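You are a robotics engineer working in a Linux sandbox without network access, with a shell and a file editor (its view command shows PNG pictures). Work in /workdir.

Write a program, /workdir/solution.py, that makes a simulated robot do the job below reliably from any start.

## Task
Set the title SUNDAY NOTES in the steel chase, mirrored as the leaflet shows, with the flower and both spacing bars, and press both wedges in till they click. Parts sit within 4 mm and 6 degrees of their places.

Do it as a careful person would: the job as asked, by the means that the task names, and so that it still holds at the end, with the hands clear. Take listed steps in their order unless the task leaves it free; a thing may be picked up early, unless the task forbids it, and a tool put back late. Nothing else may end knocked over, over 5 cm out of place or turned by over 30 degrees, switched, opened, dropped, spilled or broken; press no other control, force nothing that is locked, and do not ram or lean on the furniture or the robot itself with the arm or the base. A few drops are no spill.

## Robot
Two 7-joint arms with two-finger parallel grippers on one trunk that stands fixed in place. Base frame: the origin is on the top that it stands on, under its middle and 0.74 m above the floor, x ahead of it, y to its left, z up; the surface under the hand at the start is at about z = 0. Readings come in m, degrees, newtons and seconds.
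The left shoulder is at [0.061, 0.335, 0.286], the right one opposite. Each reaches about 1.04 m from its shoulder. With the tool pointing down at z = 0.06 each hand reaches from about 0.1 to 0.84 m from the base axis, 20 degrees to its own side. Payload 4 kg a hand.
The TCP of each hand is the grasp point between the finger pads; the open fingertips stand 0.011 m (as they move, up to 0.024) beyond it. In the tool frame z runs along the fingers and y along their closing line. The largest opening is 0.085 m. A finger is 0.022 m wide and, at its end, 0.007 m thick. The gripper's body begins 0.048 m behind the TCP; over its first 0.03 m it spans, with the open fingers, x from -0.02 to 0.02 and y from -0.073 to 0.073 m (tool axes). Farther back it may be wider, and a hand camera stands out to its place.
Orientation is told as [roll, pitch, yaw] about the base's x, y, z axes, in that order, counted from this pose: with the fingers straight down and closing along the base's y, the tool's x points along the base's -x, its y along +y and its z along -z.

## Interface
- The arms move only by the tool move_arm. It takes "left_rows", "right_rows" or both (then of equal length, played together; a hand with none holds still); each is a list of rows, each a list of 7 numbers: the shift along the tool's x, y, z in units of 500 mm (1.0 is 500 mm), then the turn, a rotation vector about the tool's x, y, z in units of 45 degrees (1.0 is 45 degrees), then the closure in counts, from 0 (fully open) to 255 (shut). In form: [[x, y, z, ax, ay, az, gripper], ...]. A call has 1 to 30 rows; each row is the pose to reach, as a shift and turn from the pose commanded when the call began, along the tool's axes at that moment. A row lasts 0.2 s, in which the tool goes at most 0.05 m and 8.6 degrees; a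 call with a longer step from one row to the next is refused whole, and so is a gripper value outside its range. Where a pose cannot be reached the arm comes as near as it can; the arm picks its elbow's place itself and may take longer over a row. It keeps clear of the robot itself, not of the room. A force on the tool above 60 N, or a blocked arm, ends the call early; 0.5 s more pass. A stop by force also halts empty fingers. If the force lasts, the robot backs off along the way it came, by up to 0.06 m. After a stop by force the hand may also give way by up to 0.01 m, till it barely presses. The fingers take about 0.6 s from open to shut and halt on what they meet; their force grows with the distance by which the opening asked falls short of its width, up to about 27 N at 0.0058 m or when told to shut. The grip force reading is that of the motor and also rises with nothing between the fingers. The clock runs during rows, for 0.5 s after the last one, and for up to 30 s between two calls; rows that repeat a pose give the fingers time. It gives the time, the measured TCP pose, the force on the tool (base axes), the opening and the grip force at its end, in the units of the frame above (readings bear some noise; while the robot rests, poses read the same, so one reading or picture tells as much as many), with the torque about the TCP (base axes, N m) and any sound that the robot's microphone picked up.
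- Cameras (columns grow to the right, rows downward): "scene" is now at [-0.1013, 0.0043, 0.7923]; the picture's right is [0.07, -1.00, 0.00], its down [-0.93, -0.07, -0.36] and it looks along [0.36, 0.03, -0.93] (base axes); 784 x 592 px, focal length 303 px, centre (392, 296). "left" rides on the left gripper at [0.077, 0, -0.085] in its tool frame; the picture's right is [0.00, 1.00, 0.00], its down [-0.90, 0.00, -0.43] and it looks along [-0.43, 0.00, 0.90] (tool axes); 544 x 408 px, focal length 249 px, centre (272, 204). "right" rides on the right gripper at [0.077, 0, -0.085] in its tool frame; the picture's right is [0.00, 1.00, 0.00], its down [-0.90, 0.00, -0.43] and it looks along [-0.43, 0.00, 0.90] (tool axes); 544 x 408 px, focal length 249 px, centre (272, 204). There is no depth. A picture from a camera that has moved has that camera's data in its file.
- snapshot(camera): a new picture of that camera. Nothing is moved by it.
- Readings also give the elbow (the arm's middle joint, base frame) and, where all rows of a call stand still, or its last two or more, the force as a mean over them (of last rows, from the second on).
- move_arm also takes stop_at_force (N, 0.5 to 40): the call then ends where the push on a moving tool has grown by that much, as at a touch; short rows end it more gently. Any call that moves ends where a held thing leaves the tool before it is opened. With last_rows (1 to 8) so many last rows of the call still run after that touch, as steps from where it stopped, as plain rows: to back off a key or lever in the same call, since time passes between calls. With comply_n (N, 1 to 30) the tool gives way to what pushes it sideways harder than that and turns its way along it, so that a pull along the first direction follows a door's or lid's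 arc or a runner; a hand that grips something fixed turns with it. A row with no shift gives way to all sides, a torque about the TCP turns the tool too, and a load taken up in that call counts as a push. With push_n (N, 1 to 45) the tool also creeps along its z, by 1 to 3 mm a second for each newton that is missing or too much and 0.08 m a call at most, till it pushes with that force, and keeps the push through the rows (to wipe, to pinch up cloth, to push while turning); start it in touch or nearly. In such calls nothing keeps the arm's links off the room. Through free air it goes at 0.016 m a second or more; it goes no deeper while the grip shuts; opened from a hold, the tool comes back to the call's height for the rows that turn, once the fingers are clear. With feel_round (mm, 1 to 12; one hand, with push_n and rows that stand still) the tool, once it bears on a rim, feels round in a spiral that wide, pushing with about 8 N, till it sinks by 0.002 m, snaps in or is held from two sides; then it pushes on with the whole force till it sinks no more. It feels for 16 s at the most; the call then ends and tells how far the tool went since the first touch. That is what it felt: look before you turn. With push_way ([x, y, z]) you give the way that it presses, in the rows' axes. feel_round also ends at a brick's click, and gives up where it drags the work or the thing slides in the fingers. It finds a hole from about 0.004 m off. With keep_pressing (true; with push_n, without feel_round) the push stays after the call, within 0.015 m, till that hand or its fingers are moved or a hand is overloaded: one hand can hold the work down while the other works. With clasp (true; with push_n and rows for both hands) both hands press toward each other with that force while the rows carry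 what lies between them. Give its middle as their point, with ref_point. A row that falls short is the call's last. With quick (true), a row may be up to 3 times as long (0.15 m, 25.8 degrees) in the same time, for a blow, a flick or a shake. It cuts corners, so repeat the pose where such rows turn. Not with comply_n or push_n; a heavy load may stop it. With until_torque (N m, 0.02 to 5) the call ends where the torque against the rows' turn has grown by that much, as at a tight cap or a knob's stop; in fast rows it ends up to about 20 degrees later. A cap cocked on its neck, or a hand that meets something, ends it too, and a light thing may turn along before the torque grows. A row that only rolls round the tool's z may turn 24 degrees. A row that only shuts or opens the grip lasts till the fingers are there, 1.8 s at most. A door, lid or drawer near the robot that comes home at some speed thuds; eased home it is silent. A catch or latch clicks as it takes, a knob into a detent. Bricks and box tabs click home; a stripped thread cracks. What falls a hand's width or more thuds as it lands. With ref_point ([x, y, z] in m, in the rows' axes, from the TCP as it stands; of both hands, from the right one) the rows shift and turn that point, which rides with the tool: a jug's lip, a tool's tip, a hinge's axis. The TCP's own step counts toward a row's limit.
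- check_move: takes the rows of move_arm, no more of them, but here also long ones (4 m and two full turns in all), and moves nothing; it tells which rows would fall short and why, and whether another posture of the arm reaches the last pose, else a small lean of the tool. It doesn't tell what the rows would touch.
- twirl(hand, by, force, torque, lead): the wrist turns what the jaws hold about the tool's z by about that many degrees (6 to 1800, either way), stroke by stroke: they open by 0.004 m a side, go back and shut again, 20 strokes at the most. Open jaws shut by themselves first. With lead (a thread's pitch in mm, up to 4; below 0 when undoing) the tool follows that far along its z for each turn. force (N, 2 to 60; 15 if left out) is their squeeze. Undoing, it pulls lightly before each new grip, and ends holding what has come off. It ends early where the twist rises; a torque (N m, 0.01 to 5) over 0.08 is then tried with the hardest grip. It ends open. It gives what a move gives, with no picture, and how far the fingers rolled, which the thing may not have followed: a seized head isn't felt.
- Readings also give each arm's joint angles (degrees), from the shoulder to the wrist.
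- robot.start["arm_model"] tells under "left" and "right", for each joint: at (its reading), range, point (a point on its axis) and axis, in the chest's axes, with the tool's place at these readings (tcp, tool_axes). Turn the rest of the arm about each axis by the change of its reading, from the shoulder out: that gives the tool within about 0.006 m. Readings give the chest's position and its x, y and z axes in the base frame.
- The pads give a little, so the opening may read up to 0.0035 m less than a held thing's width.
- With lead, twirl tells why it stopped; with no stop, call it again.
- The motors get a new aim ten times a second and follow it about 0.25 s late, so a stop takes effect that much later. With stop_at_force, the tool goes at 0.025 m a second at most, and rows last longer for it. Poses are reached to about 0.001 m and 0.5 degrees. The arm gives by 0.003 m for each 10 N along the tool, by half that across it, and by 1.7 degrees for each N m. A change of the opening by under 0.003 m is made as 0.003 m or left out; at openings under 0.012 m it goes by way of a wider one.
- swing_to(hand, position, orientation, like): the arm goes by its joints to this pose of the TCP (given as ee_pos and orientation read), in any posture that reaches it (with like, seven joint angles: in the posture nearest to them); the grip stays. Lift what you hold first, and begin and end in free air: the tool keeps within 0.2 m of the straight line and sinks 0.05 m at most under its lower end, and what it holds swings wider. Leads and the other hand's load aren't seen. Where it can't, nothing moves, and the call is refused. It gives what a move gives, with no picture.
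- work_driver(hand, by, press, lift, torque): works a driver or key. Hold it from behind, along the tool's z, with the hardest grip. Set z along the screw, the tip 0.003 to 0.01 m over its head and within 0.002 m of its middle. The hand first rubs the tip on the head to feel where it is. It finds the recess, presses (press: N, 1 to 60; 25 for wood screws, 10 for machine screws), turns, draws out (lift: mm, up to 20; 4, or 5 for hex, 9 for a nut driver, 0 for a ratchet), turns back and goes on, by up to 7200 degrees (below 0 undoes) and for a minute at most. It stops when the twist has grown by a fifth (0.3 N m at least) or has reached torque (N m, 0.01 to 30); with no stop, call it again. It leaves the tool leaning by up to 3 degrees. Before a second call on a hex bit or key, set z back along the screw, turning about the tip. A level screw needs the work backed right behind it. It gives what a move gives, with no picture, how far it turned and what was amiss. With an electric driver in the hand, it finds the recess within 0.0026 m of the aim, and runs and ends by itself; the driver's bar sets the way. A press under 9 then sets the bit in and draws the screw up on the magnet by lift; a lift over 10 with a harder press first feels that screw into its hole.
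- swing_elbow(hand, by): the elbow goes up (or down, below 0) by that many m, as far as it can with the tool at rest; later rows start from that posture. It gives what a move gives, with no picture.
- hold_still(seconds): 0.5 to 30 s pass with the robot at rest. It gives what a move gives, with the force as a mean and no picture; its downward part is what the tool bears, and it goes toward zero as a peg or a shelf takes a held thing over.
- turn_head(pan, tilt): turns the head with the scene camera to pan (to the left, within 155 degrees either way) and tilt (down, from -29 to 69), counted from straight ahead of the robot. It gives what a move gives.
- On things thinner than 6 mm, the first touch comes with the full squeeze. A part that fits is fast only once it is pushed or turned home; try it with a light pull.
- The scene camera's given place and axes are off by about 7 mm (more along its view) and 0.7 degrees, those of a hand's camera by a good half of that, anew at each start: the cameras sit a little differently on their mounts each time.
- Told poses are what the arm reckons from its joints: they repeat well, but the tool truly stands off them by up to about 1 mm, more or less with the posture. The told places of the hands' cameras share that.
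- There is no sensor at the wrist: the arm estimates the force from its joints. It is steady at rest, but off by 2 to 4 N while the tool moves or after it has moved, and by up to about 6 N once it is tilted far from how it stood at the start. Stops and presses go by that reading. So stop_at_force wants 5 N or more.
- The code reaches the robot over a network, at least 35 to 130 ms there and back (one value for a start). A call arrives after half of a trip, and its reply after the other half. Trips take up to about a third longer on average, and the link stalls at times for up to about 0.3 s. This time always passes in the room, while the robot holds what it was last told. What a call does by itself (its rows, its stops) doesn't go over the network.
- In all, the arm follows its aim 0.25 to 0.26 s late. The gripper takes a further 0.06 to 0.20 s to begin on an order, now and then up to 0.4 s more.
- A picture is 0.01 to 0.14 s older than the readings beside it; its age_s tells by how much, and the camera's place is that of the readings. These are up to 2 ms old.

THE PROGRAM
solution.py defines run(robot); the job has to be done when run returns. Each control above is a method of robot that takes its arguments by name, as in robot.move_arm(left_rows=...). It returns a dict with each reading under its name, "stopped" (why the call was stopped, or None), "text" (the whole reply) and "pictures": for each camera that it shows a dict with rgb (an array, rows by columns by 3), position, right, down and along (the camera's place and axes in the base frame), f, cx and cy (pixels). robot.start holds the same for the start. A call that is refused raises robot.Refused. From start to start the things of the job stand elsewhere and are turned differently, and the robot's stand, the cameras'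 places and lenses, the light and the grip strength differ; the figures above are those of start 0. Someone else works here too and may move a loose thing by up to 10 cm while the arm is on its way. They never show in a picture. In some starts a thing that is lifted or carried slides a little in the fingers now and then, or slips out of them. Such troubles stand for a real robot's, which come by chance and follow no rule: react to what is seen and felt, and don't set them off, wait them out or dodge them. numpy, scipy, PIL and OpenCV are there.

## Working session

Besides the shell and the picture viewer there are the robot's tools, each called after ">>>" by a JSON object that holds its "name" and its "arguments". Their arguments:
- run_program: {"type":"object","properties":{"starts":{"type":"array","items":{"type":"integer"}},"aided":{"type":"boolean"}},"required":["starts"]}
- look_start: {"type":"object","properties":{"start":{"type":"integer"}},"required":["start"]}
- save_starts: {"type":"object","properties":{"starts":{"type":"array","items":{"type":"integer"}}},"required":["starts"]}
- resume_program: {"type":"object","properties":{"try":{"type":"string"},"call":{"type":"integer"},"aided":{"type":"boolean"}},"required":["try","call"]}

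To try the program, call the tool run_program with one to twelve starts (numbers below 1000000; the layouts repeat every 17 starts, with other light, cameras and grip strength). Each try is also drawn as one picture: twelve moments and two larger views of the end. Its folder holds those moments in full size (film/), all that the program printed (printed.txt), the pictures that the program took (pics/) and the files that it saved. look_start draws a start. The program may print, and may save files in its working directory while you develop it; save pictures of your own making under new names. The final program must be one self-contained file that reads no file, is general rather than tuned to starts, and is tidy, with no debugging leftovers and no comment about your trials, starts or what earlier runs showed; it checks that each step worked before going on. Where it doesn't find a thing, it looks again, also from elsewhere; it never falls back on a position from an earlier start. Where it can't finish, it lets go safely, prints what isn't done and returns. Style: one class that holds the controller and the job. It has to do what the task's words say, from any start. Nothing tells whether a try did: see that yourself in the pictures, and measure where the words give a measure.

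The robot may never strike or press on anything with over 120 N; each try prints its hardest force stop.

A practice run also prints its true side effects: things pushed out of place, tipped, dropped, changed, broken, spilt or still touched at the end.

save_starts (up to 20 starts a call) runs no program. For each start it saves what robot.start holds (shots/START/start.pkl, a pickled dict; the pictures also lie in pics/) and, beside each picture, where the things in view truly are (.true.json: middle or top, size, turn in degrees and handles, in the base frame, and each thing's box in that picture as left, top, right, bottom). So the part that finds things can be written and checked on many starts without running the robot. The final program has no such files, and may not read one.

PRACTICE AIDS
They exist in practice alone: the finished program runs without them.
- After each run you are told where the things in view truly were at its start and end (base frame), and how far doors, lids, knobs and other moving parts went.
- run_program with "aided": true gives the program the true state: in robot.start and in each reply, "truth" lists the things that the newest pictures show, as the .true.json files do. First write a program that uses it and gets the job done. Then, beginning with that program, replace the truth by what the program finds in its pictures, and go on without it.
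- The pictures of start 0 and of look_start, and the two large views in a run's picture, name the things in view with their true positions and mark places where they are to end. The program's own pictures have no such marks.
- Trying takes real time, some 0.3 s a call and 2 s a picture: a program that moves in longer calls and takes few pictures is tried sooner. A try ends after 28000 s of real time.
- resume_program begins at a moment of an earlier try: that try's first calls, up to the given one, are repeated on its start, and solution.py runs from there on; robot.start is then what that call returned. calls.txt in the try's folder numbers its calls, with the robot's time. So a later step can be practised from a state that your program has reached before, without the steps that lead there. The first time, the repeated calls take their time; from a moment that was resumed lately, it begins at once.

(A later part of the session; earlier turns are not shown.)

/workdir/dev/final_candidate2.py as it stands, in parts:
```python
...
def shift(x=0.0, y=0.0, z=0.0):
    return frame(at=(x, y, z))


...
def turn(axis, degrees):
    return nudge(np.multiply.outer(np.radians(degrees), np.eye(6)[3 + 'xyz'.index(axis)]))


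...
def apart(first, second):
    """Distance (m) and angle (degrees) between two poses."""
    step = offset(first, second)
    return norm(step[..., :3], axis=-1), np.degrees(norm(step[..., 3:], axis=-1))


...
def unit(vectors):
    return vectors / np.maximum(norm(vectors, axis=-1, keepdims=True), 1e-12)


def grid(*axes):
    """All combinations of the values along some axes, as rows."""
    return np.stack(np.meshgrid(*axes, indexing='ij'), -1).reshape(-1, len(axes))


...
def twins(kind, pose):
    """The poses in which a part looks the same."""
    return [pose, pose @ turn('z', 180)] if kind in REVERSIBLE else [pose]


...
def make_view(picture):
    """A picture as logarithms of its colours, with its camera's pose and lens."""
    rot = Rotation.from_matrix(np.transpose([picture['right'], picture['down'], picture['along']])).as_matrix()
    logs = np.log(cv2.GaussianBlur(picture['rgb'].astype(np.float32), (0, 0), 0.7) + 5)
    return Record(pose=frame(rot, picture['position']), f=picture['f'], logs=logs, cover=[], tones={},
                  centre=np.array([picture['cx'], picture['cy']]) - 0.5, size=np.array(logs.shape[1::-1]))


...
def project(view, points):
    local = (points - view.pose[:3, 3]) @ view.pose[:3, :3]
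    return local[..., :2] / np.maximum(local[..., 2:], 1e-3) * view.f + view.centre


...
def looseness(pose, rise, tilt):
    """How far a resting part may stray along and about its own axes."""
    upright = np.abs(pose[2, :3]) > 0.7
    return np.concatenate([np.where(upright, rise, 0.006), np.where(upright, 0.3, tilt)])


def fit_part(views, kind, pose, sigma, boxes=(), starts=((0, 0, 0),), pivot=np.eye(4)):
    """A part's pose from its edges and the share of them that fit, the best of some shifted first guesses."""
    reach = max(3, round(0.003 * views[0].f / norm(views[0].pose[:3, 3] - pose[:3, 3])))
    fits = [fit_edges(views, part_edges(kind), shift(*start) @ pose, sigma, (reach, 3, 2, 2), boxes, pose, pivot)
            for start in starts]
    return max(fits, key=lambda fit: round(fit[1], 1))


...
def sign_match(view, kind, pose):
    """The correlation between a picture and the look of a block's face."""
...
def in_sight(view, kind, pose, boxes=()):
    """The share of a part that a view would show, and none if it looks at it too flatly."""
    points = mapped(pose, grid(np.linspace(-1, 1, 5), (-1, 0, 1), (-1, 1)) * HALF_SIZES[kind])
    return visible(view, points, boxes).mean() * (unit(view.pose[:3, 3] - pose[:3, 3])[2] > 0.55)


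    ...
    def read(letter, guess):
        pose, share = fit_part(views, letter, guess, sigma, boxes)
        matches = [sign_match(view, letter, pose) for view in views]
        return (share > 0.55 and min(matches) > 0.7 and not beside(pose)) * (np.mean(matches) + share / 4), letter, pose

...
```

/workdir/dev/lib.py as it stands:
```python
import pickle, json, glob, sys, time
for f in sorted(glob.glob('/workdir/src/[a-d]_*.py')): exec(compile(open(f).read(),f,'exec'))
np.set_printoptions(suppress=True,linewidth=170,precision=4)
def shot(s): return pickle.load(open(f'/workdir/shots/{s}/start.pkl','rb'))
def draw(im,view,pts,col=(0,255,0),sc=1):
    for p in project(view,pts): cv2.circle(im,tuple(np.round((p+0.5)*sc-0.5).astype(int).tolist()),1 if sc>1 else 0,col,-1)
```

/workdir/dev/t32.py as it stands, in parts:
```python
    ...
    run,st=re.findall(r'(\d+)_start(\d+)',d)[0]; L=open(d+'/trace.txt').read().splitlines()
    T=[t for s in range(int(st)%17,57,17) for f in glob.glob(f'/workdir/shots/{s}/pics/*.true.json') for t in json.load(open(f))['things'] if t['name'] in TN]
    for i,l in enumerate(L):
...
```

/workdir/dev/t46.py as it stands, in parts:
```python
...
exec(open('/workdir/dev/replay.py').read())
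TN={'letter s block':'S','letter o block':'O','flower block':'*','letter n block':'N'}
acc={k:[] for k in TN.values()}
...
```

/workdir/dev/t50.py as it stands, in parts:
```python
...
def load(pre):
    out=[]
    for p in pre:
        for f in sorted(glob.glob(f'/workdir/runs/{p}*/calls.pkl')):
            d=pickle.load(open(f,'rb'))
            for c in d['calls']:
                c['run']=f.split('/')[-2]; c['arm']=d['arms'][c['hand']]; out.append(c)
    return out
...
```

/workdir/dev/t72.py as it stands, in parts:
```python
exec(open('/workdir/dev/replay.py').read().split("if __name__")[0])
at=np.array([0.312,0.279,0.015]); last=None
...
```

```bash
cd /workdir && cat src/f_see.py
```

```text
    # ------------------------------------------------------------ looking

    def view(self, camera, picture=None):
        """A new picture, with the camera's true place, what of the robot hides it, and colours against the table's."""
        if picture is None:
            self.call('snapshot', camera=camera)
            picture = self.state['pictures'][camera]
        view = make_view(picture)
        view.camera = camera
        self.lenses[camera] = {'f': view.f, 'centre': view.centre, 'size': view.size}
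        if camera == 'scene':
            view.cover = [*self.trunk_boxes()[:-1], *self.arm_boxes('left'), *self.arm_boxes('right')]
        else:
            view.tool = view.pose @ inv(CAMERA_MOUNT)
            self.camera_offsets[camera].append(self.tool(camera)[:3, 3] - view.tool[:3, 3])
            view.tool[:3, 3] += np.mean(self.camera_offsets[camera], 0)
            if camera not in self.mounts:
                self.mounts[camera] = camera_mount(view)[0]
            view.pose = view.tool @ self.mounts[camera]
            opening = self.load[camera].width if self.load[camera] else self.state[camera + '_grip_width']
            view.cover = [*self.trunk_boxes(), *gripper_boxes(view.tool, opening)]
        if camera not in self.colours:
            self.colours[camera] = table_colour(view, *self.table_points())
        view.logs, view.tones = view.logs - self.colours[camera], {}
        return view

    def table_points(self, spacing=0.015):
        """Points on the table and what may hide them; till the chase is found, points right before the robot."""
        if self.chase is None:
            return grid(np.arange(0, 0.55, spacing), np.arange(-0.3, 0.3, spacing), [0]), []
        axes = [np.arange(low + spacing, high, spacing) for low, high in zip(*TABLE)]
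        return mapped(self.chase, grid(*axes, [0])), self.room_boxes()

    def scan(self, picture=None):
        """Finds the chase and the leaflet with the head's camera, which turns to either side if need be."""
        ahead, tilt = self.robot.start['head pan, tilt']
        for pan in (ahead, ahead + 30, ahead - 30):
            if abs(self.state['head pan, tilt'][0] - pan) > 1:
                self.call('turn_head', pan=pan, tilt=tilt)
            self.overview, picture = self.view('scene', picture), None
            chase = find_chase(self.overview)
            if chase is not None:
                leaflet, share = find_leaflet(self.overview, chase)
                self.chase = self.scene_chase = chase
                self.leaflet = leaflet if share > 0.3 or self.leaflet is None else self.leaflet
                return True
        return False

    def sight_chase(self, hand):
        """Looks at the whole chase with a hand, whose own errors then go into its idea of where the chase is."""
        for distances in ((0.22, 0.26, 0.3), (0.28, 0.34), (0.2,)):
            view = self.look_at('chase', self.chase @ shift(z=RIM / 2), distances, [hand])
            found = view and find_chase(view)
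            if found is not None and near(found, self.chase, 0.06, 10):
                self.chase = self.chases[hand] = self.fit_chase(view, found, 0.004)
                return view
        return None

    def fit_chase(self, view, pose, lengthwise, boxes=()):
        """The chase's pose in a view, near a given one; `lengthwise` tells how far it may stray along x."""
        sigma = np.array([lengthwise, 0.002, 0.0003, 0.002, 0.002, 0.004])
        pose, share = fit_edges([view], chase_edges, pose, sigma, (4, 3, 2, 2), [*self.part_boxes(), *boxes])
        if share < 0.15:
            raise RuntimeError('the chase does not show where it should')
        return frame(at=pose[:3, 3]) @ turn('z', yaw_of(pose))

    def notice(self, view):
        """Brings the list of loose parts up to date with a picture."""
        boxes = self.room_boxes()
        seated, old = self.seated_parts(), list(self.parts)
        found = [new for new in find_parts(view, self.chase, boxes, seated)
                 if not any(new.kind == part.kind and apart(new.pose, part.pose)[0] < 0.01 for part in seated)]
        for new in sorted(found, key=lambda part: not part.sure):
            alike = [part for part in (old if new.sure else self.parts) if colour_of(part.kind) == colour_of(new.kind)]
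            twin = min(alike, key=lambda part: distance_to(part, new), default=None)
            if twin is None or distance_to(twin, new) > (0.004 if new.sure and twin.sure
                                                        and twin.quality < ALL_ROUND else 0.022):
                self.parts.append(Record(**vars(new), looks=0, fails=0))
                continue
            old = [part for part in old if part is not twin]
            hard_to_tell = twin.kind == ('wedge' if abs(twin.pose[2, 2]) > 0.7 else 'bar')
            if twin.sure and hard_to_tell and 'merit' in vars(new):
                same = judged(view, twin.kind, twin.pose, boxes)
                new = same if same.fits and same.merit > new.merit - 0.35 else new
            if (new.sure, 1.25 * new.quality) >= (twin.sure, twin.quality):
                vars(twin).update(vars(new))
        for part in old:
            poses = [shift(*step) @ part.pose for step in grid(*[(-0.012, 0.012)] * 2, [0])]
            if min(in_sight(view, part.kind, pose, boxes) for pose in poses) < 0.9:
                continue
            if view.f / norm(view.pose[:3, 3] - part.pose[:3, 3]) > LEAST_SCALE:
                same = judged(view, part.kind, part.pose, [*boxes, *boxes_of(seated), *self.rim_boxes()])
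                if same.fits and part.kind != 'block':
                    part.pose, part.sure = same.pose, True
                else:
                    self.forget(part)
            elif part.sure and in_sight(view, part.kind, part.pose, [*boxes, *boxes_of([*found, *seated])]) > 0.9:
                self.forget(part)

    def knows(self, part):
        return any(part is known for known in self.parts)

    def forget(self, part):
        self.parts = [known for known in self.parts if known is not part]

    def look_at(self, kind, pose, distances=(0.17, 0.22), hands=HANDS):
        """Brings a hand's camera over a thing, as straight above it as may be. Returns the view, or None."""
        yaw, lean, slant, distance = grid(range(0, 360, 30), (0, 15, -15, 30, -30, 45, 60), (8, 22, 33), distances).T
        sight = distance[:, None] * np.c_[-np.sin(np.radians(slant)), 0 * slant, np.cos(np.radians(slant))]
        tools = frame(at=pose[:3, 3]) @ turn('z', yaw) @ FINGERS_DOWN @ turn('y', lean) \
            @ frame(at=-CAMERA_MOUNT[:3, 3] - sight)
        costs = ((lean - slant) / 25) ** 2 + np.abs(lean) / 60 + 8 * distance + slant / 60
        choices = []
        for hand in hands:
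            clear = self.hand_gap(hand, tools, shape_of(FULL_OPENING)) > 0.012
            fine = (index for index in np.argsort(costs) if clear[index] and len(self.free_postures(hand, tools[index]))
                    and self.would_show(hand, tools[index], kind, pose))
            choices += [(costs[index] + self.toil(hand, tools[index]), hand, index) for index in islice(fine, 30)]
        for _, hand, index in sorted(choices)[:10]:
            self.opening[hand] = FULL_OPENING
            if self.travel(hand, tools[index]):
                return self.view(hand)
        return None

    def would_show(self, hand, tool, kind, pose):
        """Whether a hand's camera would show all of a thing from a tool pose."""
        view = Record(pose=tool @ CAMERA_MOUNT, **self.lenses[hand], cover=gripper_boxes(tool, FULL_OPENING))
        boxes = [*self.trunk_boxes(), *self.room_boxes()]
        return all(in_sight(view, kind, shift(*step) @ pose, boxes) > 0.9 for step in grid(*[(-0.008, 0.008)] * 2, [0]))

    def examine(self, part):
        """Takes a close look at a part, and more from other sides if it may not simply stand on the table."""
        part.looks += 1
        distances = ((0.17, 0.22), (0.2, 0.26), (0.15,))[part.looks % 3 - 1]
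        view = self.look_at(part.kind, part.pose, distances) or self.look_at('block', part.pose)
        if view:
            self.notice(view)
            if self.knows(part) and (self.suspect(part) if part.sure else part.looks > 1):
                self.puzzle_out(part, view)

    def in_the_way(self, part):
        """Whether a loose part lies in or on the chase, or right beside it."""
        return gap(corners_of(part.kind, part.pose), 0, [(self.chase, (*OUTSIDE, 1), 0)]) < 0.008

    def suspect(self, part):
        """Whether one view is too little to go by for a part."""
        return part.quality < ALL_ROUND and (part.fails or self.in_the_way(part) or not face_up(part))

    def puzzle_out(self, part, view):
        """Finds a part's pose from views all round it, however it leans and whatever it lies on."""
        hand, views, pivot = view.camera, [view], shift(*part.pose[:3, 3])
        start = inv(pivot) @ self.aim[hand]
        for azimuth in turn('z', yaw_of(start) + np.array([0, 120, 240])):
            for tool in pivot @ azimuth @ turn('x', [20, 12]) @ inv(azimuth) @ start:
                if self.would_show(hand, tool, 'block', part.pose) and self.sweep_to(hand, tool):
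                    views.append(self.view(hand))
                    break
        known = [*self.seated_parts(), *(each for each in self.parts if each.sure and each is not part)]
        charts = [make_chart(view, self.chase, self.room_boxes(), known) for view in views]
        if len(charts) > 1:
            kind, pose = tumbled(charts, part.kind if part.kind in RESTING_SIDES else 'block', part.pose[:3, 3],
                                 [*boxes_of(known), *self.rim_boxes()])
            if pose is not None:
                vars(part).update(kind=kind, pose=pose, sure=True, quality=ALL_ROUND)

    def survey(self):
        """Looks over the table with the head, both arms being out of the way."""
        for hand in HANDS:
            self.park(hand)
        view = self.view('scene')
        view.pose = self.chase @ inv(self.scene_chase) @ view.pose
        self.notice(view)
        return view

    def comb(self):
        """Looks over the whole table with the hands' cameras, one place at a time, the least seen first."""
        places = mapped(self.chase, grid(np.arange(-0.6, 0.61, 0.15), np.arange(-0.28, 0.36, 0.12), [0.01]))
        while len(places):
            hidden = ~visible(self.overview, places, self.room_boxes())
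            place = places[(norm(places - self.chase[:3, 3], axis=1) - 0.3 * hidden).argmin()]
            view = self.look_at('block', shift(*place), (0.26, 0.3))
            left = norm(places - place, axis=1) > 0.01
            if view:
                self.notice(view)
                left &= np.array([in_sight(view, 'bar', shift(*spot)) < 1 for spot in places])
                yield
            places = places[left]
```

```bash
cd /workdir && cat dev/trace.py dev/calls.py dev/replay.py dev/offl.py dev/base.py; ls runs | sed 's/_start.*//' | sort | uniq -c | tail -25; ls runs/058_*/ | head -20; ls runs/059_start3009/pics | head; ls runs/059_start3009/pics | wc -l; du -sh runs; df -h . | tail -1; nproc
```

```text
import pickle, time, traceback, os
np.set_printoptions(suppress=True,linewidth=200,precision=1)
TN={'letter %s block'%k.lower():k for k in WIDTHS}; TN.update({'flower block':'*','spacing bar':'bar','locking wedge':'wedge'})
LOG=open('trace.txt','w')
def log(*a): print(*a,file=LOG,flush=True)
LAST=[0]; FITS=[]
def fit_part(*a,_f=fit_part,**k):
    LAST[0]=_f(*a,**k); FITS.append(LAST[0]); return LAST[0]
class Dev(Typesetter):
    n=0; views=[]; clicks=0
    def t(self): return '%4.0f'%self.state['time_s']
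    def call(self,name,**k):
        r=super().call(name,**k)
        extra={key:v for key,v in self.state.items() if 'hear' in key}
        if 'push_n' in k: h=[x for x in HANDS if x+'_rows' in k][0]; log(self.t(),'   push',k.get('push_n'),'z %.1f'%(1e3*self.state[h+'_ee_pos'][2]),np.array(self.state[h+'_force']),'lean %.0f'%np.degrees(np.arccos(min(1,-self.tool(h)[2,2]))))
        if r or extra: log(self.t(),'   !',name,(r or '')[:70],extra or '')
        self.clicks+='snap' in str(extra)
        for key in extra: del self.state[key]
        return r
    def view(self,camera,picture=None):
        v=super().view(camera,picture)
        if picture is None: self.n+=1; picture=self.state['pictures'][camera]
        v.n=self.n
        pickle.dump(dict(pic=picture,pose=v.pose,tool=getattr(v,'tool',None),cover=v.cover,colour=self.colours[camera],chase=self.chase,leaflet=self.leaflet,seated=self.seated,parts=self.parts,load=self.load,camera=camera),open('v%03d.pkl'%self.n,'wb'))
        return v
    def rel(self,pose): return (inv(self.chase)@pose)[:3,3]*1e3
    def notice(self,view):
        super().notice(view); log(self.t(),'  v%d:'%view.n,' '.join(p.kind+('' if p.sure else '?') for p in self.parts))
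    def examine(self,part):
        log(self.t(),'examine',part.kind,self.rel(part.pose),part.looks); super().examine(part)
    def puzzle_out(self,part,view):
        n=self.n; a=(part.kind,part.pose.copy()); c=time.process_time(); super().puzzle_out(part,view); tr=self.truth(view.camera,part)
        pickle.dump(dict(views=list(range(n,self.n+1)),kind=a[0],pose=a[1],known=[p for p in self.parts if p.sure and p is not part],truth=tr),open('p%03d.pkl'%n,'wb'))
        log(self.t(),'  PUZZLE v%d-%d'%(n,self.n),a[0],'->',part.kind,part.quality==ALL_ROUND,self.rel(part.pose),np.round(part.pose[2,:3],2).tolist(),'tilt %.0f'%np.degrees(np.arccos(part.pose[2,2].clip(-1,1))),tr and ('true',TN[tr['name']],self.rel(shift(*tr['centre'])),round(tr['tilt'])),'cpu %.0f'%(time.process_time()-c))
    def truth(self,camera,part):
        t=[x for x in self.state.get('truth') or [] if x['name'] in TN and colour_of(TN[x['name']])==colour_of(part.kind)]
        return min(t,key=lambda x:norm(x['centre']-part.pose[:3,3]),default=None)
    def swing(self,hand,stops):
        t=self.state['time_s']; super().swing(hand,stops); log(self.t(),'  swing','LOADED' if self.load[hand] else '',hand,'%.0f s'%(self.state['time_s']-t))
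    def take(self,part,hold):
        g=hold.pose@hold.grasp.pose
        log(self.t(),'take',part.kind,hold.hand,self.rel(part.pose),hold.purpose.upper(),'lean %.0f cost %.1f'%(np.degrees(np.arccos(min(1,-g[2,2]))),hold.cost))
        r=super().take(part,hold)
        log(self.t(),'  taken',r,'v%d'%self.n,part.pose[:3,3]*1e3,'tilt %.1f'%np.degrees(np.arccos(min(1,np.abs(part.pose[2,:3]).max()))),'width %.1f'%(1e3*self.state[hold.hand+'_grip_width'])); return r
    def drag(self,part,hold):
        a=self.rel(part.pose); super().drag(part,hold); self.state={**self.state,**self.robot.snapshot(camera=hold.hand)}; tr=self.truth(hold.hand,part)
        log(self.t(),'DRAG',part.kind,hold.hand,a,'->',self.rel(part.pose),'true',tr and (self.rel(shift(*tr['centre'])),tr['tilt']))
    def put_aside(self,hand,*a):
        super().put_aside(hand,*a); log(self.t(),'  put aside',self.rel(self.parts[-1].pose))
    def measure_load(self,hand,view):
        a=self.load[hand].pose; super().measure_load(hand,view); o=offset(a,self.load[hand].pose); log(self.t(),'  v%d load moved'%view.n,o[:3]*1e3,np.degrees(o[3:]))
    def fit_chase(self,view,pose,*b):
        r=super().fit_chase(view,pose,*b); o=offset(pose,r); log(self.t(),'  v%d chase'%view.n,o[:3]*1e3,'%.2f'%np.degrees(o[5])); return r
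    def move(self,hand,corners,*a,**k):
        r=super().move(hand,corners,*a,**k); l=self.load[hand]
        if r and 'short' in r: log('     short:',offset(corners[-1],self.tool(hand))[:3]*1e3,self.joints(hand),np.array(self.state[hand+'_force']),[(k,str(v)[:150]) for k,v in self.state.items() if k not in self.robot.start and not any(w in k for w in ('taken','allow','mean','stopped in'))])
        if l and k.get('stop_at_force')==15 and l.kind in ('bar','wedge'):
            o=offset(self.chase@SLOTS[self.seated][1],self.tool(hand)@l.pose); log(self.t(),'    at',o[:3]*1e3,np.degrees(o[3:]),'force',np.array(self.state[hand+'_force'])@self.chase[:3,:3])
        return r
    def let_go(self,hand,spare):
        f=np.array(self.state[hand+'_force']); p=super().let_go(hand,spare); o=offset(self.chase@SLOTS[self.seated][1],p.pose)
        if norm(o[:3])<0.02: log(self.t(),'  let go',o[:3]*1e3,np.degrees(o[3:]),'force',f@self.chase[:3,:3])
        return p
    def inspect(self):
        self.quiet=[]; n=self.seated; super().inspect(); q=np.array(self.quiet or [[0]*4]); self.quiet=None
        log(self.t(),'inspect v%d'%self.n,n,'->',self.seated,self.astray,'worst mm %.1f yaw %.1f'%tuple(q[:,:2].max(0)),'share %.2f match %.2f'%tuple(q[:,2:].min(0)))
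    def feel(self,hand,seat,goal):
        r=super().feel(hand,seat,goal); log(self.t(),'    felt',r[:3,3]*1e3,'%.2f'%yaw_of(r),'force',np.array(self.state[hand+'_force'])@self.chase[:3,:3]); return r
    quiet=None
    def sits(self,view,index):
        kind,slot=SLOTS[index]; FITS.clear(); r=super().sits(view,index); p,s=FITS[0] if FITS else LAST[0]
        if kind not in OUTLINES:
            if self.quiet is None or (kind=='bar' and not r): log(self.t(),'  v%d sits'%view.n,kind,r)
            return r
        if self.quiet is not None: o=offset(self.chase@slot,p); self.quiet.append((1e3*norm(o[:3]),abs(np.degrees(o[5])),s,sign_match(view,kind,p))); return r
        o=offset(self.chase@slot,p); log(self.t(),'  v%d sits'%view.n,kind,r,o[:3]*1e3,np.degrees(o[3:]),round(s,2),'%.2f'%sign_match(view,kind,p) if kind in OUTLINES else ''); return r
    def attempt(self,step,*a):
        def s(*a):
            try: step(*a)
            except Exception:
                log(self.t(),'TROUBLE',traceback.format_exc().splitlines()[-1][:90],[l.split()[-1] for l in traceback.format_exc().splitlines() if l.startswith('  File')][1:]); raise
        return super().attempt(s,*a)
DEV=Dev
def run(robot):
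    d=DEV(robot)
    try: d.work()
    except Exception: log(traceback.format_exc()); print(traceback.format_exc()[-600:])
    T=robot.snapshot(camera='scene').get('truth') or []; E=[]
    for k,s in SLOTS[:d.seated]:
        P=d.chase@s; c=[t for t in T if TN.get(t['name'])==k]
        if c:
            t=min(c,key=lambda t:norm(t['centre']-P[:3,3])); sym=180 if k in REVERSIBLE else 360
            E.append((1e3*norm(t['centre']-P[:3,3]),abs((t['yaw']-yaw_of(P)+sym/2)%sym-sym/2),t['tilt']))
    print('truth of',len(E),'worst mm/yaw/tilt',np.max(E,0) if E else '','clicks',d.clicks)
    print('seated',d.seated,'time',d.t(),'pictures',d.n,'cpu %.0f'%time.process_time())
class Dev2(Dev):
    calls=[]
    def call(self,name,**k):
        before={h:(self.joints(h),self.aim[h].copy()) for h in HANDS}; keys=set(self.state)
        r=super().call(name,**k)
        if name in ('move_arm','swing_to','swing_elbow'):
            h=k.get('hand') or [x for x in HANDS if x+'_rows' in k][0]
            new=[x for x in self.state if x not in keys and ('lean' in x or 'hardest' in x)]
            self.calls.append(dict(t=self.state['time_s'],name=name,hand=h,k=k,j0=before[h][0],aim=before[h][1],j1=self.joints(h),elbow=self.state[h+'_elbow'],stopped=r,new=new,chase=self.chase,leaflet=self.leaflet,reach=self.out_of_reach))
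            if new: log(self.t(),'   !',new)
        if self.state['time_s']>TMAX: self.mishaps=MOST_MISHAPS
        return r
    def work(self):
        try: super().work()
        finally: pickle.dump(dict(calls=self.calls,arms=self.arms),open('calls.pkl','wb'))
DEV=Dev2
TMAX=1e9
exec(open('/workdir/dev/lib.py').read())
def loadview(run,n):
    run,_,st=str(run).partition(':'); f=glob.glob(f'/workdir/runs/{int(run):03d}_start{st or "*"}/v{n:03d}.pkl')[0]; e=pickle.load(open(f,'rb'))
    v=make_view(e['pic']); v.pose=e['pose']; v.tool=e['tool']; v.cover=e['cover']; v.logs=v.logs-e['colour']; v.e=e; return v
def overlay(v,items=(),chase=None,sc=1):
    im=cv2.resize(v.e['pic']['rgb'][...,::-1].copy(),None,fx=sc,fy=sc,interpolation=cv2.INTER_CUBIC)
    for kind,pose in items:
        for n,p,w in part_edges(kind)(v,pose):
            q=mapped(pose,p); s=visible(v,q); draw(im,v,q[s],(0,255,0),sc); draw(im,v,q[~s],(255,0,255),sc)
    if chase is not None:
        for n,p,w in chase_edges(v,chase): draw(im,v,mapped(chase,p),(0,255,255),sc)
    return im
def crop(v,items,at,half=45,sc=4):
    c=project(v,np.array([at]))[0]; im=overlay(v,items,None,sc); return cv2.getRectSubPix(im,(2*half*sc,2*half*sc),tuple((c*sc).tolist()))
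def tile(ims,cols,out='/workdir/dev/m1.png'):
    H=max(i.shape[0] for i in ims); W=max(i.shape[1] for i in ims); ims=[cv2.copyMakeBorder(i,0,H-i.shape[0],0,W-i.shape[1],0) for i in ims]
    ims+=[ims[0]*0]*(-len(ims)%cols); cv2.imwrite(out,np.vstack([np.hstack(ims[i:i+cols]) for i in range(0,len(ims),cols)]))
if __name__=='__main__' and sys.argv[0].endswith('replay.py'):
    run=sys.argv[1]; ims=[]
    for n in sys.argv[2:]:
        v=loadview(run,int(n)); items=[(p.kind,p.pose) for p in v.e['parts']]
        l=v.e['load'].get(v.e['camera'])
        if l: items.append((l.kind,v.tool@l.pose))
        im=overlay(v,items,v.e['chase']); cv2.putText(im,'v'+n,(3,14),0,0.5,(0,255,255)); ims.append(im)
    tile(ims,min(3,len(ims)))
exec(open('/workdir/dev/lib.py').read())
def plain_views(run,start):
    """views of an unaided try from its pics"""
    S=shot(start); sc=make_view(S['pictures']['scene']); sc.cover=[]
    pts=grid(np.arange(0,0.55,.015),np.arange(-0.3,0.3,.015),[0])
    sc.logs=sc.logs-table_colour(sc,pts); chase=find_chase(sc)
    mounts,cols,offs={}, {}, {}
    for h in HANDS:
        v=make_view(S['pictures'][h]); v.tool=v.pose@inv(CAMERA_MOUNT); offs[h]=np.array(S[h+'_ee_pos'])-v.tool[:3,3]; v.tool[:3,3]+=offs[h]
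        mounts[h]=camera_mount(v)[0]; v.pose=v.tool@mounts[h]; v.cover=gripper_boxes(v.tool,FULL_OPENING)
        axes=[np.arange(l+.015,hh,.015) for l,hh in zip(*TABLE)]
        cols[h]=table_colour(v,mapped(chase,grid(*axes,[0])))
    out={}
    for f in sorted(glob.glob(f'/workdir/runs/{run}/pics/*.json')):
        n,h=f.split('/')[-1][:-5].split('_')
        if h=='scene' or n=='000': continue
        p=json.load(open(f)); p['rgb']=cv2.imread(f[:-4]+'png')[...,::-1]
        v=make_view(p); v.tool=v.pose@inv(CAMERA_MOUNT); v.tool[:3,3]+=offs[h]; v.pose=v.tool@mounts[h]; v.cover=gripper_boxes(v.tool,0.05); v.logs=v.logs-cols[h]; v.rgb=p['rgb']; v.camera=h
        out[int(n)]=v
    return chase,out
import numpy as np, cv2, os, pickle, time
from scipy.spatial.transform import Rotation as Rot
R0=np.diag([-1.,1,-1])
def rpy(o): return Rot.from_euler('xyz',o,degrees=True).as_matrix()@R0
def to_rpy(R): return Rot.from_matrix(R@R0).as_euler('xyz',degrees=True)
class B:
    def __init__(s,robot):
        s.r=robot; s.st=robot.start; s.grip={'left':0,'right':0}
    def pose(s,h): return np.array(s.st[h+'_ee_pos']), rpy(s.st[h+'_orientation'])
    def rows(s,h,p,R,g,step=0.045,ang=8.0):
        p0,Ra=s.pose(h)
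        d=Ra.T@(np.array(p)-p0); rv=Rot.from_matrix(Ra.T@R).as_rotvec(degrees=True)
        n=int(max(1,np.ceil(np.linalg.norm(d)/step),np.ceil(np.linalg.norm(rv)/ang)))
        return [list(map(float,list(d*(i+1)/n/0.5)+list(rv*(i+1)/n/45)))+[g] for i in range(n)]
    def go(s,h,p,R=None,g=None,step=0.045,hold=0,**kw):
        if R is None: R=s.pose(h)[1]
        if g is None: g=s.grip[h]
        s.grip[h]=g
        while True:
            rows=s.rows(h,p,R,g,step)
            last=len(rows)+hold<=30
            if last: rows=rows+[rows[-1]]*hold
            s.st=s.r.move_arm(**{h+'_rows':rows[:30]},**kw)
            if s.st['stopped']: print('STOP',s.st['stopped'])
            if last or s.st['stopped']: break
        return s.st
    def snap(s,c):
        r=s.r.snapshot(camera=c); return r['pictures'][c]
      1 032
      1 033
     12 034
      2 039
      3 040
     12 041
     12 042
      1 043
      1 044
      1 045
      6 046
      8 047
     12 048
     12 049
     12 050
      2 051
      6 053
      1 054
      1 055
      1 056
      1 057
     12 058
     12 059
      1 117
      1 118
runs/058_start191/:
calls.pkl
calls.txt
film
film.png
p080.pkl
p089.pkl
pics
printed.txt
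solution.py
trace.txt
v000.pkl
v001.pkl
v002.pkl
v003.pkl
v004.pkl
v005.pkl
v006.pkl
v007.pkl
v008.pkl
000_left.json
000_left.png
000_right.json
000_right.png
000_scene.json
000_scene.png
005_scene.json
005_scene.png
009_left.json
009_left.png
212
21G	runs
/dev/vda        252G   24G   58G  29% /
2
```

```bash
cd /workdir && grep -n "def " src/g_hands.py | head -60; sed -n '/def setting_holds/,/def turning_holds/p;/def approach/,/def let_go/p' src/g_hands.py
```

```text
4:    def toil(self, hand, tool):
10:    def holds(self, part, pose, grasps):
35:    def can_put(self, hand, part, width, tools):
40:    def setting_holds(self, part, pose):
51:    def shifting_holds(self, part, pose, roll, wanted=lambda pose: True):
64:    def turning_holds(self, part, pose, wanted=lambda pose: True):
75:    def dragging_holds(self, part):
87:    def free_spots(self, kind, skip=None):
106:    def places_for(self, hand, load, rest, start, spots, skip=None):
117:    def leads_on(self, part, hold, joints):
122:    def handy(self, part, pose):
135:    def approach(self, part, holds, low):
147:    def take(self, part, hold):
190:    def holding(self, hand):
194:    def check_grip(self, hand):
198:    def let_go(self, hand, spare):
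207:    def tip_over(self, hand, tool):
217:    def drag(self, part, hold):
223:    def put_aside(self, hand, rest, planned=()):
    def setting_holds(self, part, pose):
        """The holds with which a part can go straight into the next slot of its kind."""
        kind, slot = next((entry for entry in SLOTS[self.seated:] if entry[0] == part.kind), SLOTS[0])
        way = self.chase @ slot @ way_in(kind)[[0, -1]]
        choices = [hold for hold in self.holds(part, pose, setting_grasps(kind, slot)) if hold.hand in self.chases
                   and self.can_put(hold.hand, part, hold.grasp.width, way @ hold.grasp.pose)]
        for hold in choices:
            hold.targets, hold.purpose = [way @ hold.grasp.pose], 'set'
            hold.cost += self.toil(hold.hand, hold.targets[0][0]) / 2
        return sorted(choices, key=lambda hold: hold.cost)

    def shifting_holds(self, part, pose, roll, wanted=lambda pose: True):
        """The holds with which a part can be moved, or rolled by a quarter turn, to wanted poses on free spots."""
        spots = self.free_spots(part.kind, part)
        grasps = (rolling_grasps if roll else moving_grasps)(part.kind, pose)
        for hold in self.holds(part, pose, grasps)[:24]:
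            hold.rest, hold.purpose = hold.grasp.box @ turn('y', -90 * roll), 'roll' if roll else 'move'
            places = self.places_for(hold.hand, hold.load, hold.rest, hold.pose @ hold.grasp.pose, spots, part)
            places = (place for place in places if not near(place, pose, 0.04, 25) and wanted(place))
            hold.spots = list(islice(places, 3))
            hold.targets = [[shift(z=0.025) @ tool, tool] for tool in (spot @ hold.grasp.pose for spot in hold.spots)]
            if hold.spots:
                yield hold

    def turning_holds(self, part, pose, wanted=lambda pose: True):
    def approach(self, part, holds, low):
        """Brings a hand near a part for the first of some holds to which there is a way, and returns that hold.

        If the part is to stay low, the arm takes a posture from which it can carry it along a tool path.
        """
        for hold in islice(holds, 8):
            tool, self.opening[hold.hand] = hold.pose @ hold.grasp.pose, hold.opening
            suits = partial(self.leads_on, part, hold) if low else None
            if self.travel(hold.hand, tool @ hold.standoff, [tool @ HOVER, tool], suits):
                return hold
        return None

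    def take(self, part, hold):
        """Measures a part in two pictures, grips it and lifts it. Tells if it lay as planned for."""
        hand, kind, grasp = hold.hand, part.kind, hold.grasp
        views, before = [self.view(hand)], part.pose
        self.failed.append((hand, hold.pose @ grasp.pose))
        self.notice(views[0])
        pose = min(twins(kind, part.pose), key=lambda twin: apart(hold.pose, twin)[1])
        if part.kind != kind or not self.knows(part) or apart(hold.pose, pose)[1] > 15:
            return False
        boxes = [*self.part_boxes(part), *self.rim_boxes()]
        starts = grid(*[(0, -0.003, 0.003)] * 2, [0]) if part.pose is before else [(0, 0, 0)]
        pose = fit_part(views, kind, pose, looseness(pose, 0.002, 0.05), boxes, starts)[0]
        self.go(hand, [levelled(kind, pose) @ grasp.pose @ HOVER])
        views.append(self.view(hand))
        pose, share = settled(views, kind, pose, boxes)
        if kind == 'wedge' and face_up(part):
            flipped, rival = settled(views, kind, shift(z=0.007) @ pose @ turn('x', 180), boxes)
            if rival > share + 0.06 + 10 * min(0, corners_of(kind, pose)[:, 2].min()):
                part.pose, part.quality = flipped, ALL_ROUND
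                return False
        part.sure, part.quality = False, 0
        if share < 0.5:
            part.fails, part.looks = part.fails + 1, 0
            return False
        part.pose = pose = grounded(kind, pose, -0.001)
        tool = pose @ grasp.pose
        self.go(hand, [tool @ shift(z=-0.03)])
        self.go(hand, [tool], step=0.005, stop_at_force=12)
        self.set_opening(hand, 0)
        self.load[hand] = Record(kind=kind, width=grasp.width, pose=squared(inv(self.tool(hand)) @ pose))
        self.forget(part)
        if kind == 'block' and 0.016 < self.state[hand + '_grip_width'] < 0.034:
            self.load[hand].width = self.state[hand + '_grip_width']
        if kind == 'bar' and abs(abs(self.state[hand + '_grip_width'] - grasp.width) - 0.004) < 0.001:
            part = self.let_go(hand, 0.012)
            part.pose, part.sure = max(part.pose @ turn('x', [90, -90]), key=lambda pose: pose[2, 2]), True
            return False
        self.check_grip(hand)
        self.go(hand, [shift(z=0.015) @ self.aim[hand]], step=0.008)
        self.check_grip(hand)
        self.failed.pop()
        return True

    def holding(self, hand):
        """Whether the opening agrees with the load's width."""
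        return -0.0055 < self.state[hand + '_grip_width'] - self.load[hand].width < 0.0045

    def check_grip(self, hand):
        if not self.holding(hand):
            raise RuntimeError(f'the {self.load[hand].kind} is not in the {hand} hand')

    def let_go(self, hand, spare):
```

```bash
cd /workdir && sed -n '/^def make_view/,/^def camera_mount/p' src/d_vision.py | head -170; cat dev/lib.py; ls runs/058_start191/pics | grep -c true; for r in $(ls runs | sed 's/_start.*//' | sort -u); do n=$(ls runs/${r}_*/v0*.pkl 2>/dev/null | wc -l); [ $n -gt 0 ] && echo -n "$r:$n "; done; ls shots | tr '\n' ' '
```

```text
def make_view(picture):
    """A picture as logarithms of its colours, with its camera's pose and lens."""
    rot = Rotation.from_matrix(np.transpose([picture['right'], picture['down'], picture['along']])).as_matrix()
    logs = np.log(cv2.GaussianBlur(picture['rgb'].astype(np.float32), (0, 0), 0.7) + 5)
    return Record(pose=frame(rot, picture['position']), f=picture['f'], logs=logs, cover=[], tones={},
                  centre=np.array([picture['cx'], picture['cy']]) - 0.5, size=np.array(logs.shape[1::-1]))


def tone(view, name):
    if name not in view.tones:
        view.tones[name] = view.logs @ np.float32(TONES[name])
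    return view.tones[name]


def project(view, points):
    local = (points - view.pose[:3, 3]) @ view.pose[:3, :3]
    return local[..., :2] / np.maximum(local[..., 2:], 1e-3) * view.f + view.centre


def ground(view, pixels, height):
    """Where the rays through some pixels come down to a given height."""
    flat = (np.asarray(pixels) - view.centre) / view.f
    rays = flat @ view.pose[:3, :2].T + view.pose[:3, 2]
    return view.pose[:3, 3] + rays * (height - view.pose[2, 3]) / np.minimum(rays[..., 2:], -1e-3)


def sample(image, pixels):
    return map_coordinates(image, [pixels[..., 1], pixels[..., 0]], order=1, mode='nearest')


def crossing(view, points, box):
    """At which shares of their way the rays to some points enter and leave a box."""
    (pose, half, rounding), eye = box, view.pose[:3, 3]
    start, ray = (eye - pose[:3, 3]) @ pose[:3, :3], (points - eye) @ pose[:3, :3] + 1e-12
    middle, width = -start / ray, np.add(half, rounding) / np.abs(ray)
    return (middle - width).max(-1), (middle + width).min(-1)


def visible(view, points, boxes=()):
    """Which points lie in the picture, hidden neither by the robot nor by one of the boxes."""
    pixels = project(view, points)
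    seen = ((pixels > 2) & (pixels < view.size - 3)).all(-1)
    for box in [*view.cover, *boxes]:
        enter, leave = crossing(view, points, box)
        hidden = seen & (enter < leave) & (enter < 0.995) & (leave > 0)
        if box[2] > 0.03:
            shares = np.linspace(enter[hidden], leave[hidden], 7, axis=-1).clip(0, 1)[..., None]
            hidden[hidden] = gap(shares * points[hidden][:, None] + (1 - shares) * view.pose[:3, 3], 0.002, [box]) < 0
        seen &= ~hidden
    return seen


def table_colour(view, points, boxes=()):
    """The commonest colour at some points of the table."""
    pixels = np.round(project(view, points[visible(view, points, boxes)])).astype(int)
    logs = view.logs[pixels[:, 1], pixels[:, 0]]
    hues = logs - logs.mean(1, keepdims=True)
    alike = norm(hues[:, None] - hues[::max(1, len(hues) // 100)], axis=2) < 0.05
    return np.median(logs[alike[:, alike.sum(0).argmax()]], 0)


def rectangle(low, high, height=0.0):
    return np.array([(low[0], low[1], height), (high[0], low[1], height),
                     (high[0], high[1], height), (low[0], high[1], height)])


def along(segments, spacing, margin=0.1):
    """Points and directions along line segments."""
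    points, ways = [], []
    for start, end in segments:
        count = max(1, int(round(norm(end - start) / spacing)))
        points.append(start + np.outer(margin + (1 - 2 * margin) * (np.arange(count) + 0.5) / count, end - start))
        ways.append(np.tile(unit(end - start), (count, 1)))
    return np.concatenate(points), np.concatenate(ways)


def around(corners, spacing):
    """Points and directions along a closed polygon."""
    return along(zip(corners, np.roll(corners, -1, 0)), spacing)


def silhouette(view, pose, corners):
    """The corners of a convex body that bound it in a view, counter-clockwise as seen."""
    pixels = project(view, mapped(pose, corners)).astype(np.float32)
    return corners[cv2.convexHull(pixels, clockwise=True, returnPoints=False)[:, 0]]


def find_edges(view, pose, name, points, ways, reach):
    """For model points, the nearby picture edges where a tone is higher on the left: pixels, normals, strengths."""
    pixels = project(view, mapped(pose, points))
    tangents = unit(project(view, mapped(pose, points + 1e-4 * ways)) - pixels)
    normals = tangents[:, ::-1] * (1, -1)
    steps = np.arange(-reach - 1.5, reach + 1.51, 0.5)
    lines = pixels[:, None] + normals[:, None] * steps[:, None]
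    strip = np.float32(lines[:, :, None] + tangents[:, None, None] * [[-1], [0], [1]]).reshape(len(lines), -1, 2)
    logs = cv2.remap(view.logs, strip, None, cv2.INTER_LINEAR, borderMode=cv2.BORDER_REPLICATE)
    logs = logs.reshape(len(lines), -1, 3, 3).mean(2)
    profile, rows = logs @ TONES[name], np.arange(len(lines))[:, None]
    slope = profile[:, 2:] - profile[:, :-2]
    rough = (slope * (1 - 0.3 * (steps[1:-1] / reach) ** 2))[:, 2:-2].argmax(1)[:, None] + 2
    colours = np.exp(logs)
    change = colours[:, 2:] - colours[:, :-2]
    steepness = (change * change[rows, rough]).sum(-1)
    best = rough - 2 + steepness[rows, np.clip(rough + np.arange(-2, 3), 1, slope.shape[1] - 2)].argmax(1)[:, None]
    before, peak, after = steepness[rows, np.clip(best + np.arange(-1, 2), 0, slope.shape[1] - 1)].T
    fine = np.clip(0.25 * (before - after) / np.minimum(before - 2 * peak + after, -1e-9), -0.5, 0.5)
    return pixels + normals * (steps[best[:, 0] + 1] + fine)[:, None], normals, slope[rows, rough][:, 0]


def fit_edges(views, model, pose, sigma, reaches, boxes=(), prior=None, pivot=np.eye(4)):
    """Moves a model till its edges lie on those in the pictures.

    model(view, pose) lists (tone, points, directions); sigma tells how far the pose may stray from the prior, along
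    and about the axes of a pivot in the model. Returns the pose and the share of the points in sight that fit.
    """
    prior = pose if prior is None else prior
    for reach in reaches:
        sets, total = [], 0
        for view in views:
            for name, points, ways in model(view, pose):
                seen = visible(view, mapped(pose, points), boxes)
                if not seen.any():
                    continue
                pixels, normals, strength = find_edges(view, pose, name, points[seen], ways[seen], reach)
                clear = strength > WEAKEST_EDGE
                sets.append((view, points[seen][clear], pixels[clear], normals[clear]))
                total += seen.sum()
        if total < 8:
            return pose, 0.0
        for _ in range(3):
            probed = np.concatenate([[pose], pose @ PROBES])
            misses = np.concatenate([((project(view, mapped(probed, points)) - pixels) * normals).sum(-1)
                                     for view, points, pixels, normals in sets], 1)
            strays = offset(prior @ pivot, probed @ pivot) / sigma
            weights = 1 / np.sqrt(1 + (misses[0] / max(0.5, reach / 4)) ** 2) / max(1.0, reach / 3)
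            errors = np.concatenate([misses * weights, strays], 1)
            pose = pose @ nudge(-1e-5 * np.linalg.lstsq((errors[1:] - errors[0]).T, errors[0], rcond=None)[0])
    return pose, (np.abs(misses[0]) < 1.0).sum() / total


def camera_mount(view):
import pickle, json, glob, sys, time
for f in sorted(glob.glob('/workdir/src/[a-d]_*.py')): exec(compile(open(f).read(),f,'exec'))
np.set_printoptions(suppress=True,linewidth=170,precision=4)
def shot(s): return pickle.load(open(f'/workdir/shots/{s}/start.pkl','rb'))
def draw(im,view,pts,col=(0,255,0),sc=1):
    for p in project(view,pts): cv2.circle(im,tuple(np.round((p+0.5)*sc-0.5).astype(int).tolist()),1 if sc>1 else 0,col,-1)
0
013:3 014:27 015:46 016:100 017:57 018:42 019:303 020:528 021:391 022:737 023:394 024:600 025:773 026:1200 028:7 029:45 030:1192 031:100 032:100 033:100 034:1193 039:43 040:105 041:1196 042:1183 043:16 046:594 047:800 048:1185 051:200 053:600 058:1185 117:57 118:100 0 1 10 1015 11 12 13 14 15 16 17 18 19 2 20 200 201 202 203 204 2048 205 206 207 208 209 21 210 211 212 213 214 215 216 217 218 219 22 220 221 222 223 224 225 226 227 228 229 23 230 231 232 233 234 235 236 237 238 239 24 240 241 242 243 244 245 246 247 248 249 25 250 251 252 253 254 255 256 257 258 259 26 27 28 29 3 30 31 32 33 34 35 36 37 38 39 4 40 41 42 43 44 45 46 47 48 49 5 50 51 52 53 54 55 56 57 58 6 60 61 62 63 64 65 66 67 68 69 7 70 71 72 8 9 
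```

```bash
cd /workdir && cat > dev/t80.py <<'E'
exec(open('/workdir/dev/replay.py').read().split("if __name__")[0])
import re
TR={}
for d in glob.glob('/workdir/shots/*'):
    s=int(d.split('/')[-1])
    for f in glob.glob(d+'/pics/*.true.json'):
        for t in json.load(open(f)):
            if isinstance(t,dict) and t['name']=='letter s block':
                L=TR.setdefault(s%17,[])
                if not any(norm(np.subtract(t['centre'],u['centre']))<0.004 and abs(t['yaw']-u['yaw'])<3 for u in L): L.append(t)
for k in sorted(TR): print(k,[(t['centre'],t['yaw'],t['tilt']) for t in TR[k]])
pickle.dump(TR,open('dev/struth.pkl','wb'))
E
python dev/t80.py
```

```text
(no output)
```

```bash
cd /workdir && ls shots/200 shots/200/pics; head -c 400 shots/200/pics/000_scene.true.json; sed -n 1,3p dev/replay.py; python dev/t80.py; echo rc $?
```

```text
shots/200:
pics
start.pkl

shots/200/pics:
000_left.json
000_left.png
000_left.true.json
000_right.json
000_right.png
000_right.true.json
000_scene.json
000_scene.png
000_scene.true.json
{"time_s": 0.0, "things": [{"name": "letter s block", "centre": [0.497, 0.116, 0.012], "size": [0.019, 0.032, 0.023], "yaw": 99.0, "tilt": 0, "foot_top_z": [0.0, 0.023], "box": [385, 182, 392, 196]}, {"name": "letter u block", "centre": [0.136, 0.181, 0.012], "size": [0.023, 0.032, 0.023], "yaw": 37.0, "tilt": 0, "foot_top_z": [0.0, 0.023], "box": [329, 300, 346, 316]}, {"name": "letter n block", exec(open('/workdir/dev/lib.py').read())
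def loadview(run,n):
    run,_,st=str(run).partition(':'); f=glob.glob(f'/workdir/runs/{int(run):03d}_start{st or "*"}/v{n:03d}.pkl')[0]; e=pickle.load(open(f,'rb'))
rc 0
```

```bash
cd /workdir && sed -i "s/for t in json.load(open(f)):/for t in json.load(open(f))['things']:/" dev/t80.py && python dev/t80.py
```

```text
0 [([0.333, -0.353, 0.009], 76.0, 90), ([0.331, 0.351, 0.017], -56.0, 0)]
1 [([0.264, -0.196, 0.012], 20.0, 0), ([0.152, 0.244, 0.012], -128.0, 0)]
2 [([0.214, 0.122, 0.017], -32.0, 0)]
3 [([0.5, -0.325, 0.012], -124.0, 0), ([0.494, 0.189, 0.012], 41.0, 0)]
4 [([0.04, 0.109, 0.012], 32.0, 0), ([0.87, -0.111, 0.012], -97.0, 0)]
5 [([0.304, -0.089, 0.012], -135.0, 0), ([1.016, 0.064, 0.012], 89.0, 0)]
6 [([0.137, 0.055, 0.012], -140.0, 0), ([0.186, 0.317, 0.012], 63.0, 0)]
7 [([0.215, -0.091, 0.012], 85.0, 0), ([0.776, 0.046, 0.017], 112.0, 0)]
8 [([0.164, -0.047, 0.012], 82.0, 0), ([0.161, 0.325, 0.015], 168.0, 22)]
9 [([0.238, -0.361, 0.017], 5.0, 0), ([0.176, -0.106, 0.012], -13.0, 0)]
10 [([0.149, -0.142, 0.012], -26.0, 0), ([0.354, -0.118, 0.012], 36.0, 0)]
11 [([0.479, -0.058, 0.012], 136.0, 0), ([0.119, 0.141, 0.012], 104.0, 0)]
12 [([0.582, -0.215, 0.012], 176.0, 0), ([0.46, 0.196, 0.012], -153.0, 0)]
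13 [([0.497, 0.116, 0.012], 99.0, 0), ([0.512, 0.416, 0.012], 120.0, 0)]
14 [([0.548, -0.07, 0.012], -100.0, 0), ([0.819, -0.201, 0.012], 68.0, 0)]
15 [([0.505, -0.277, 0.012], 177.0, 0), ([0.461, -0.121, 0.012], -70.0, 0)]
16 [([0.402, -0.26, 0.012], -78.0, 0)]
```

```bash
cd /workdir && cat > dev/t81.py <<'E'
exec(open('/workdir/dev/lib.py').read())
TR=pickle.load(open('dev/struth.pkl','rb')); OUT=[]
def cropped(e,pose):
    v=make_view(e['pic']); v.pose=e['pose']; c=np.round(project(v,pose[None,:3,3])[0]).astype(int)
    lo=np.maximum(c-85,0); hi=np.minimum(c+85,v.size)
    if (hi-lo).min()<30: return None
    p=dict(e['pic']); p['rgb']=p['rgb'][lo[1]:hi[1],lo[0]:hi[0]].copy(); p['cx']-=lo[0]; p['cy']-=lo[1]
    return dict(pic=p,pose=e['pose'],cover=e['cover'],colour=e['colour'],tool=e['tool'])
def mk(c):
    v=make_view(c['pic']); v.pose=c['pose']; v.cover=c['cover']; v.logs=v.logs-c['colour']; return v
for r in sorted(glob.glob('runs/0[2-5]*_start*')):
    st=int(r.split('start')[-1])
    for f in sorted(glob.glob(r+'/v*.pkl')):
        try: e=pickle.load(open(f,'rb'))
        except Exception as x: break
        if e['camera']=='scene' or e['chase'] is None: continue
        for t in TR[st%17]:
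            if t['tilt']>30: continue
            T=shift(*t['centre'])@turn('z',t['yaw'])
            P=[p for p in e['parts'] if norm(p.pose[:3,3]-T[:3,3])<0.012]
            if not P or e['load'].get(e['camera']): continue
            c=cropped(e,T)
            if c is None: continue
            v=mk(c); s=v.pose[:3,3]-T[:3,3]; q=v.f/norm(s)*unit(s)[2]**2
            if q<600 or in_sight(v,'S',T)<0.85: continue
            if t['tilt']:
                if P[0].kind!='S': continue
                T=min(twins('S',P[0].pose),key=lambda w:apart(T,w)[1])
            pose,share=fit_part([v],'S',T,looseness(T,0.002,0.05),(),grid(*[(0,-0.003,0.003)]*2,[0]))
            m=sign_match(v,'S',pose)
            if share>0.55 and m>0.7 and apart(pose,T)[1]<10:
                OUT.append(dict(c=c,pose=pose,q=q,share=share,match=m,run=r,n=f[-7:-4],dist=norm(s),slant=np.degrees(np.arccos(unit(s)[2])),key=tuple(t['centre'])))
    print(r,len(OUT),flush=True) if st%10==0 else 0
pickle.dump(OUT,open('dev/sviews.pkl','wb'))
q=np.array([o['q'] for o in OUT]); print(len(OUT),np.histogram(q,[600,800,1000,1200,1400,1600,1800,2000,2500,4000]))
E
time python dev/t81.py 2>&1 | tail -20
```

```text
runs/026_start40 258
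runs/030_start50 315
runs/030_start60 333
runs/031_start50 333
runs/032_start50 333
runs/033_start50 333
runs/034_start70 384
runs/041_start80 457
runs/042_start90 509
runs/047_start140 609
runs/047_start150 631
runs/047_start160 639
runs/048_start180 662
runs/048_start190 712
runs/049_start1010 712
runs/050_start2040 712
runs/058_start260 785
runs/059_start3010 835
runs/059_start3020 835
835 (array([216, 101, 313, 109,  94,   2,   0,   0,   0]), array([ 600,  800, 1000, 1200, 1400, 1600, 1800, 2000, 2500, 4000]))
real	2m8.446s
user	1m49.417s
sys	0m11.507s
```

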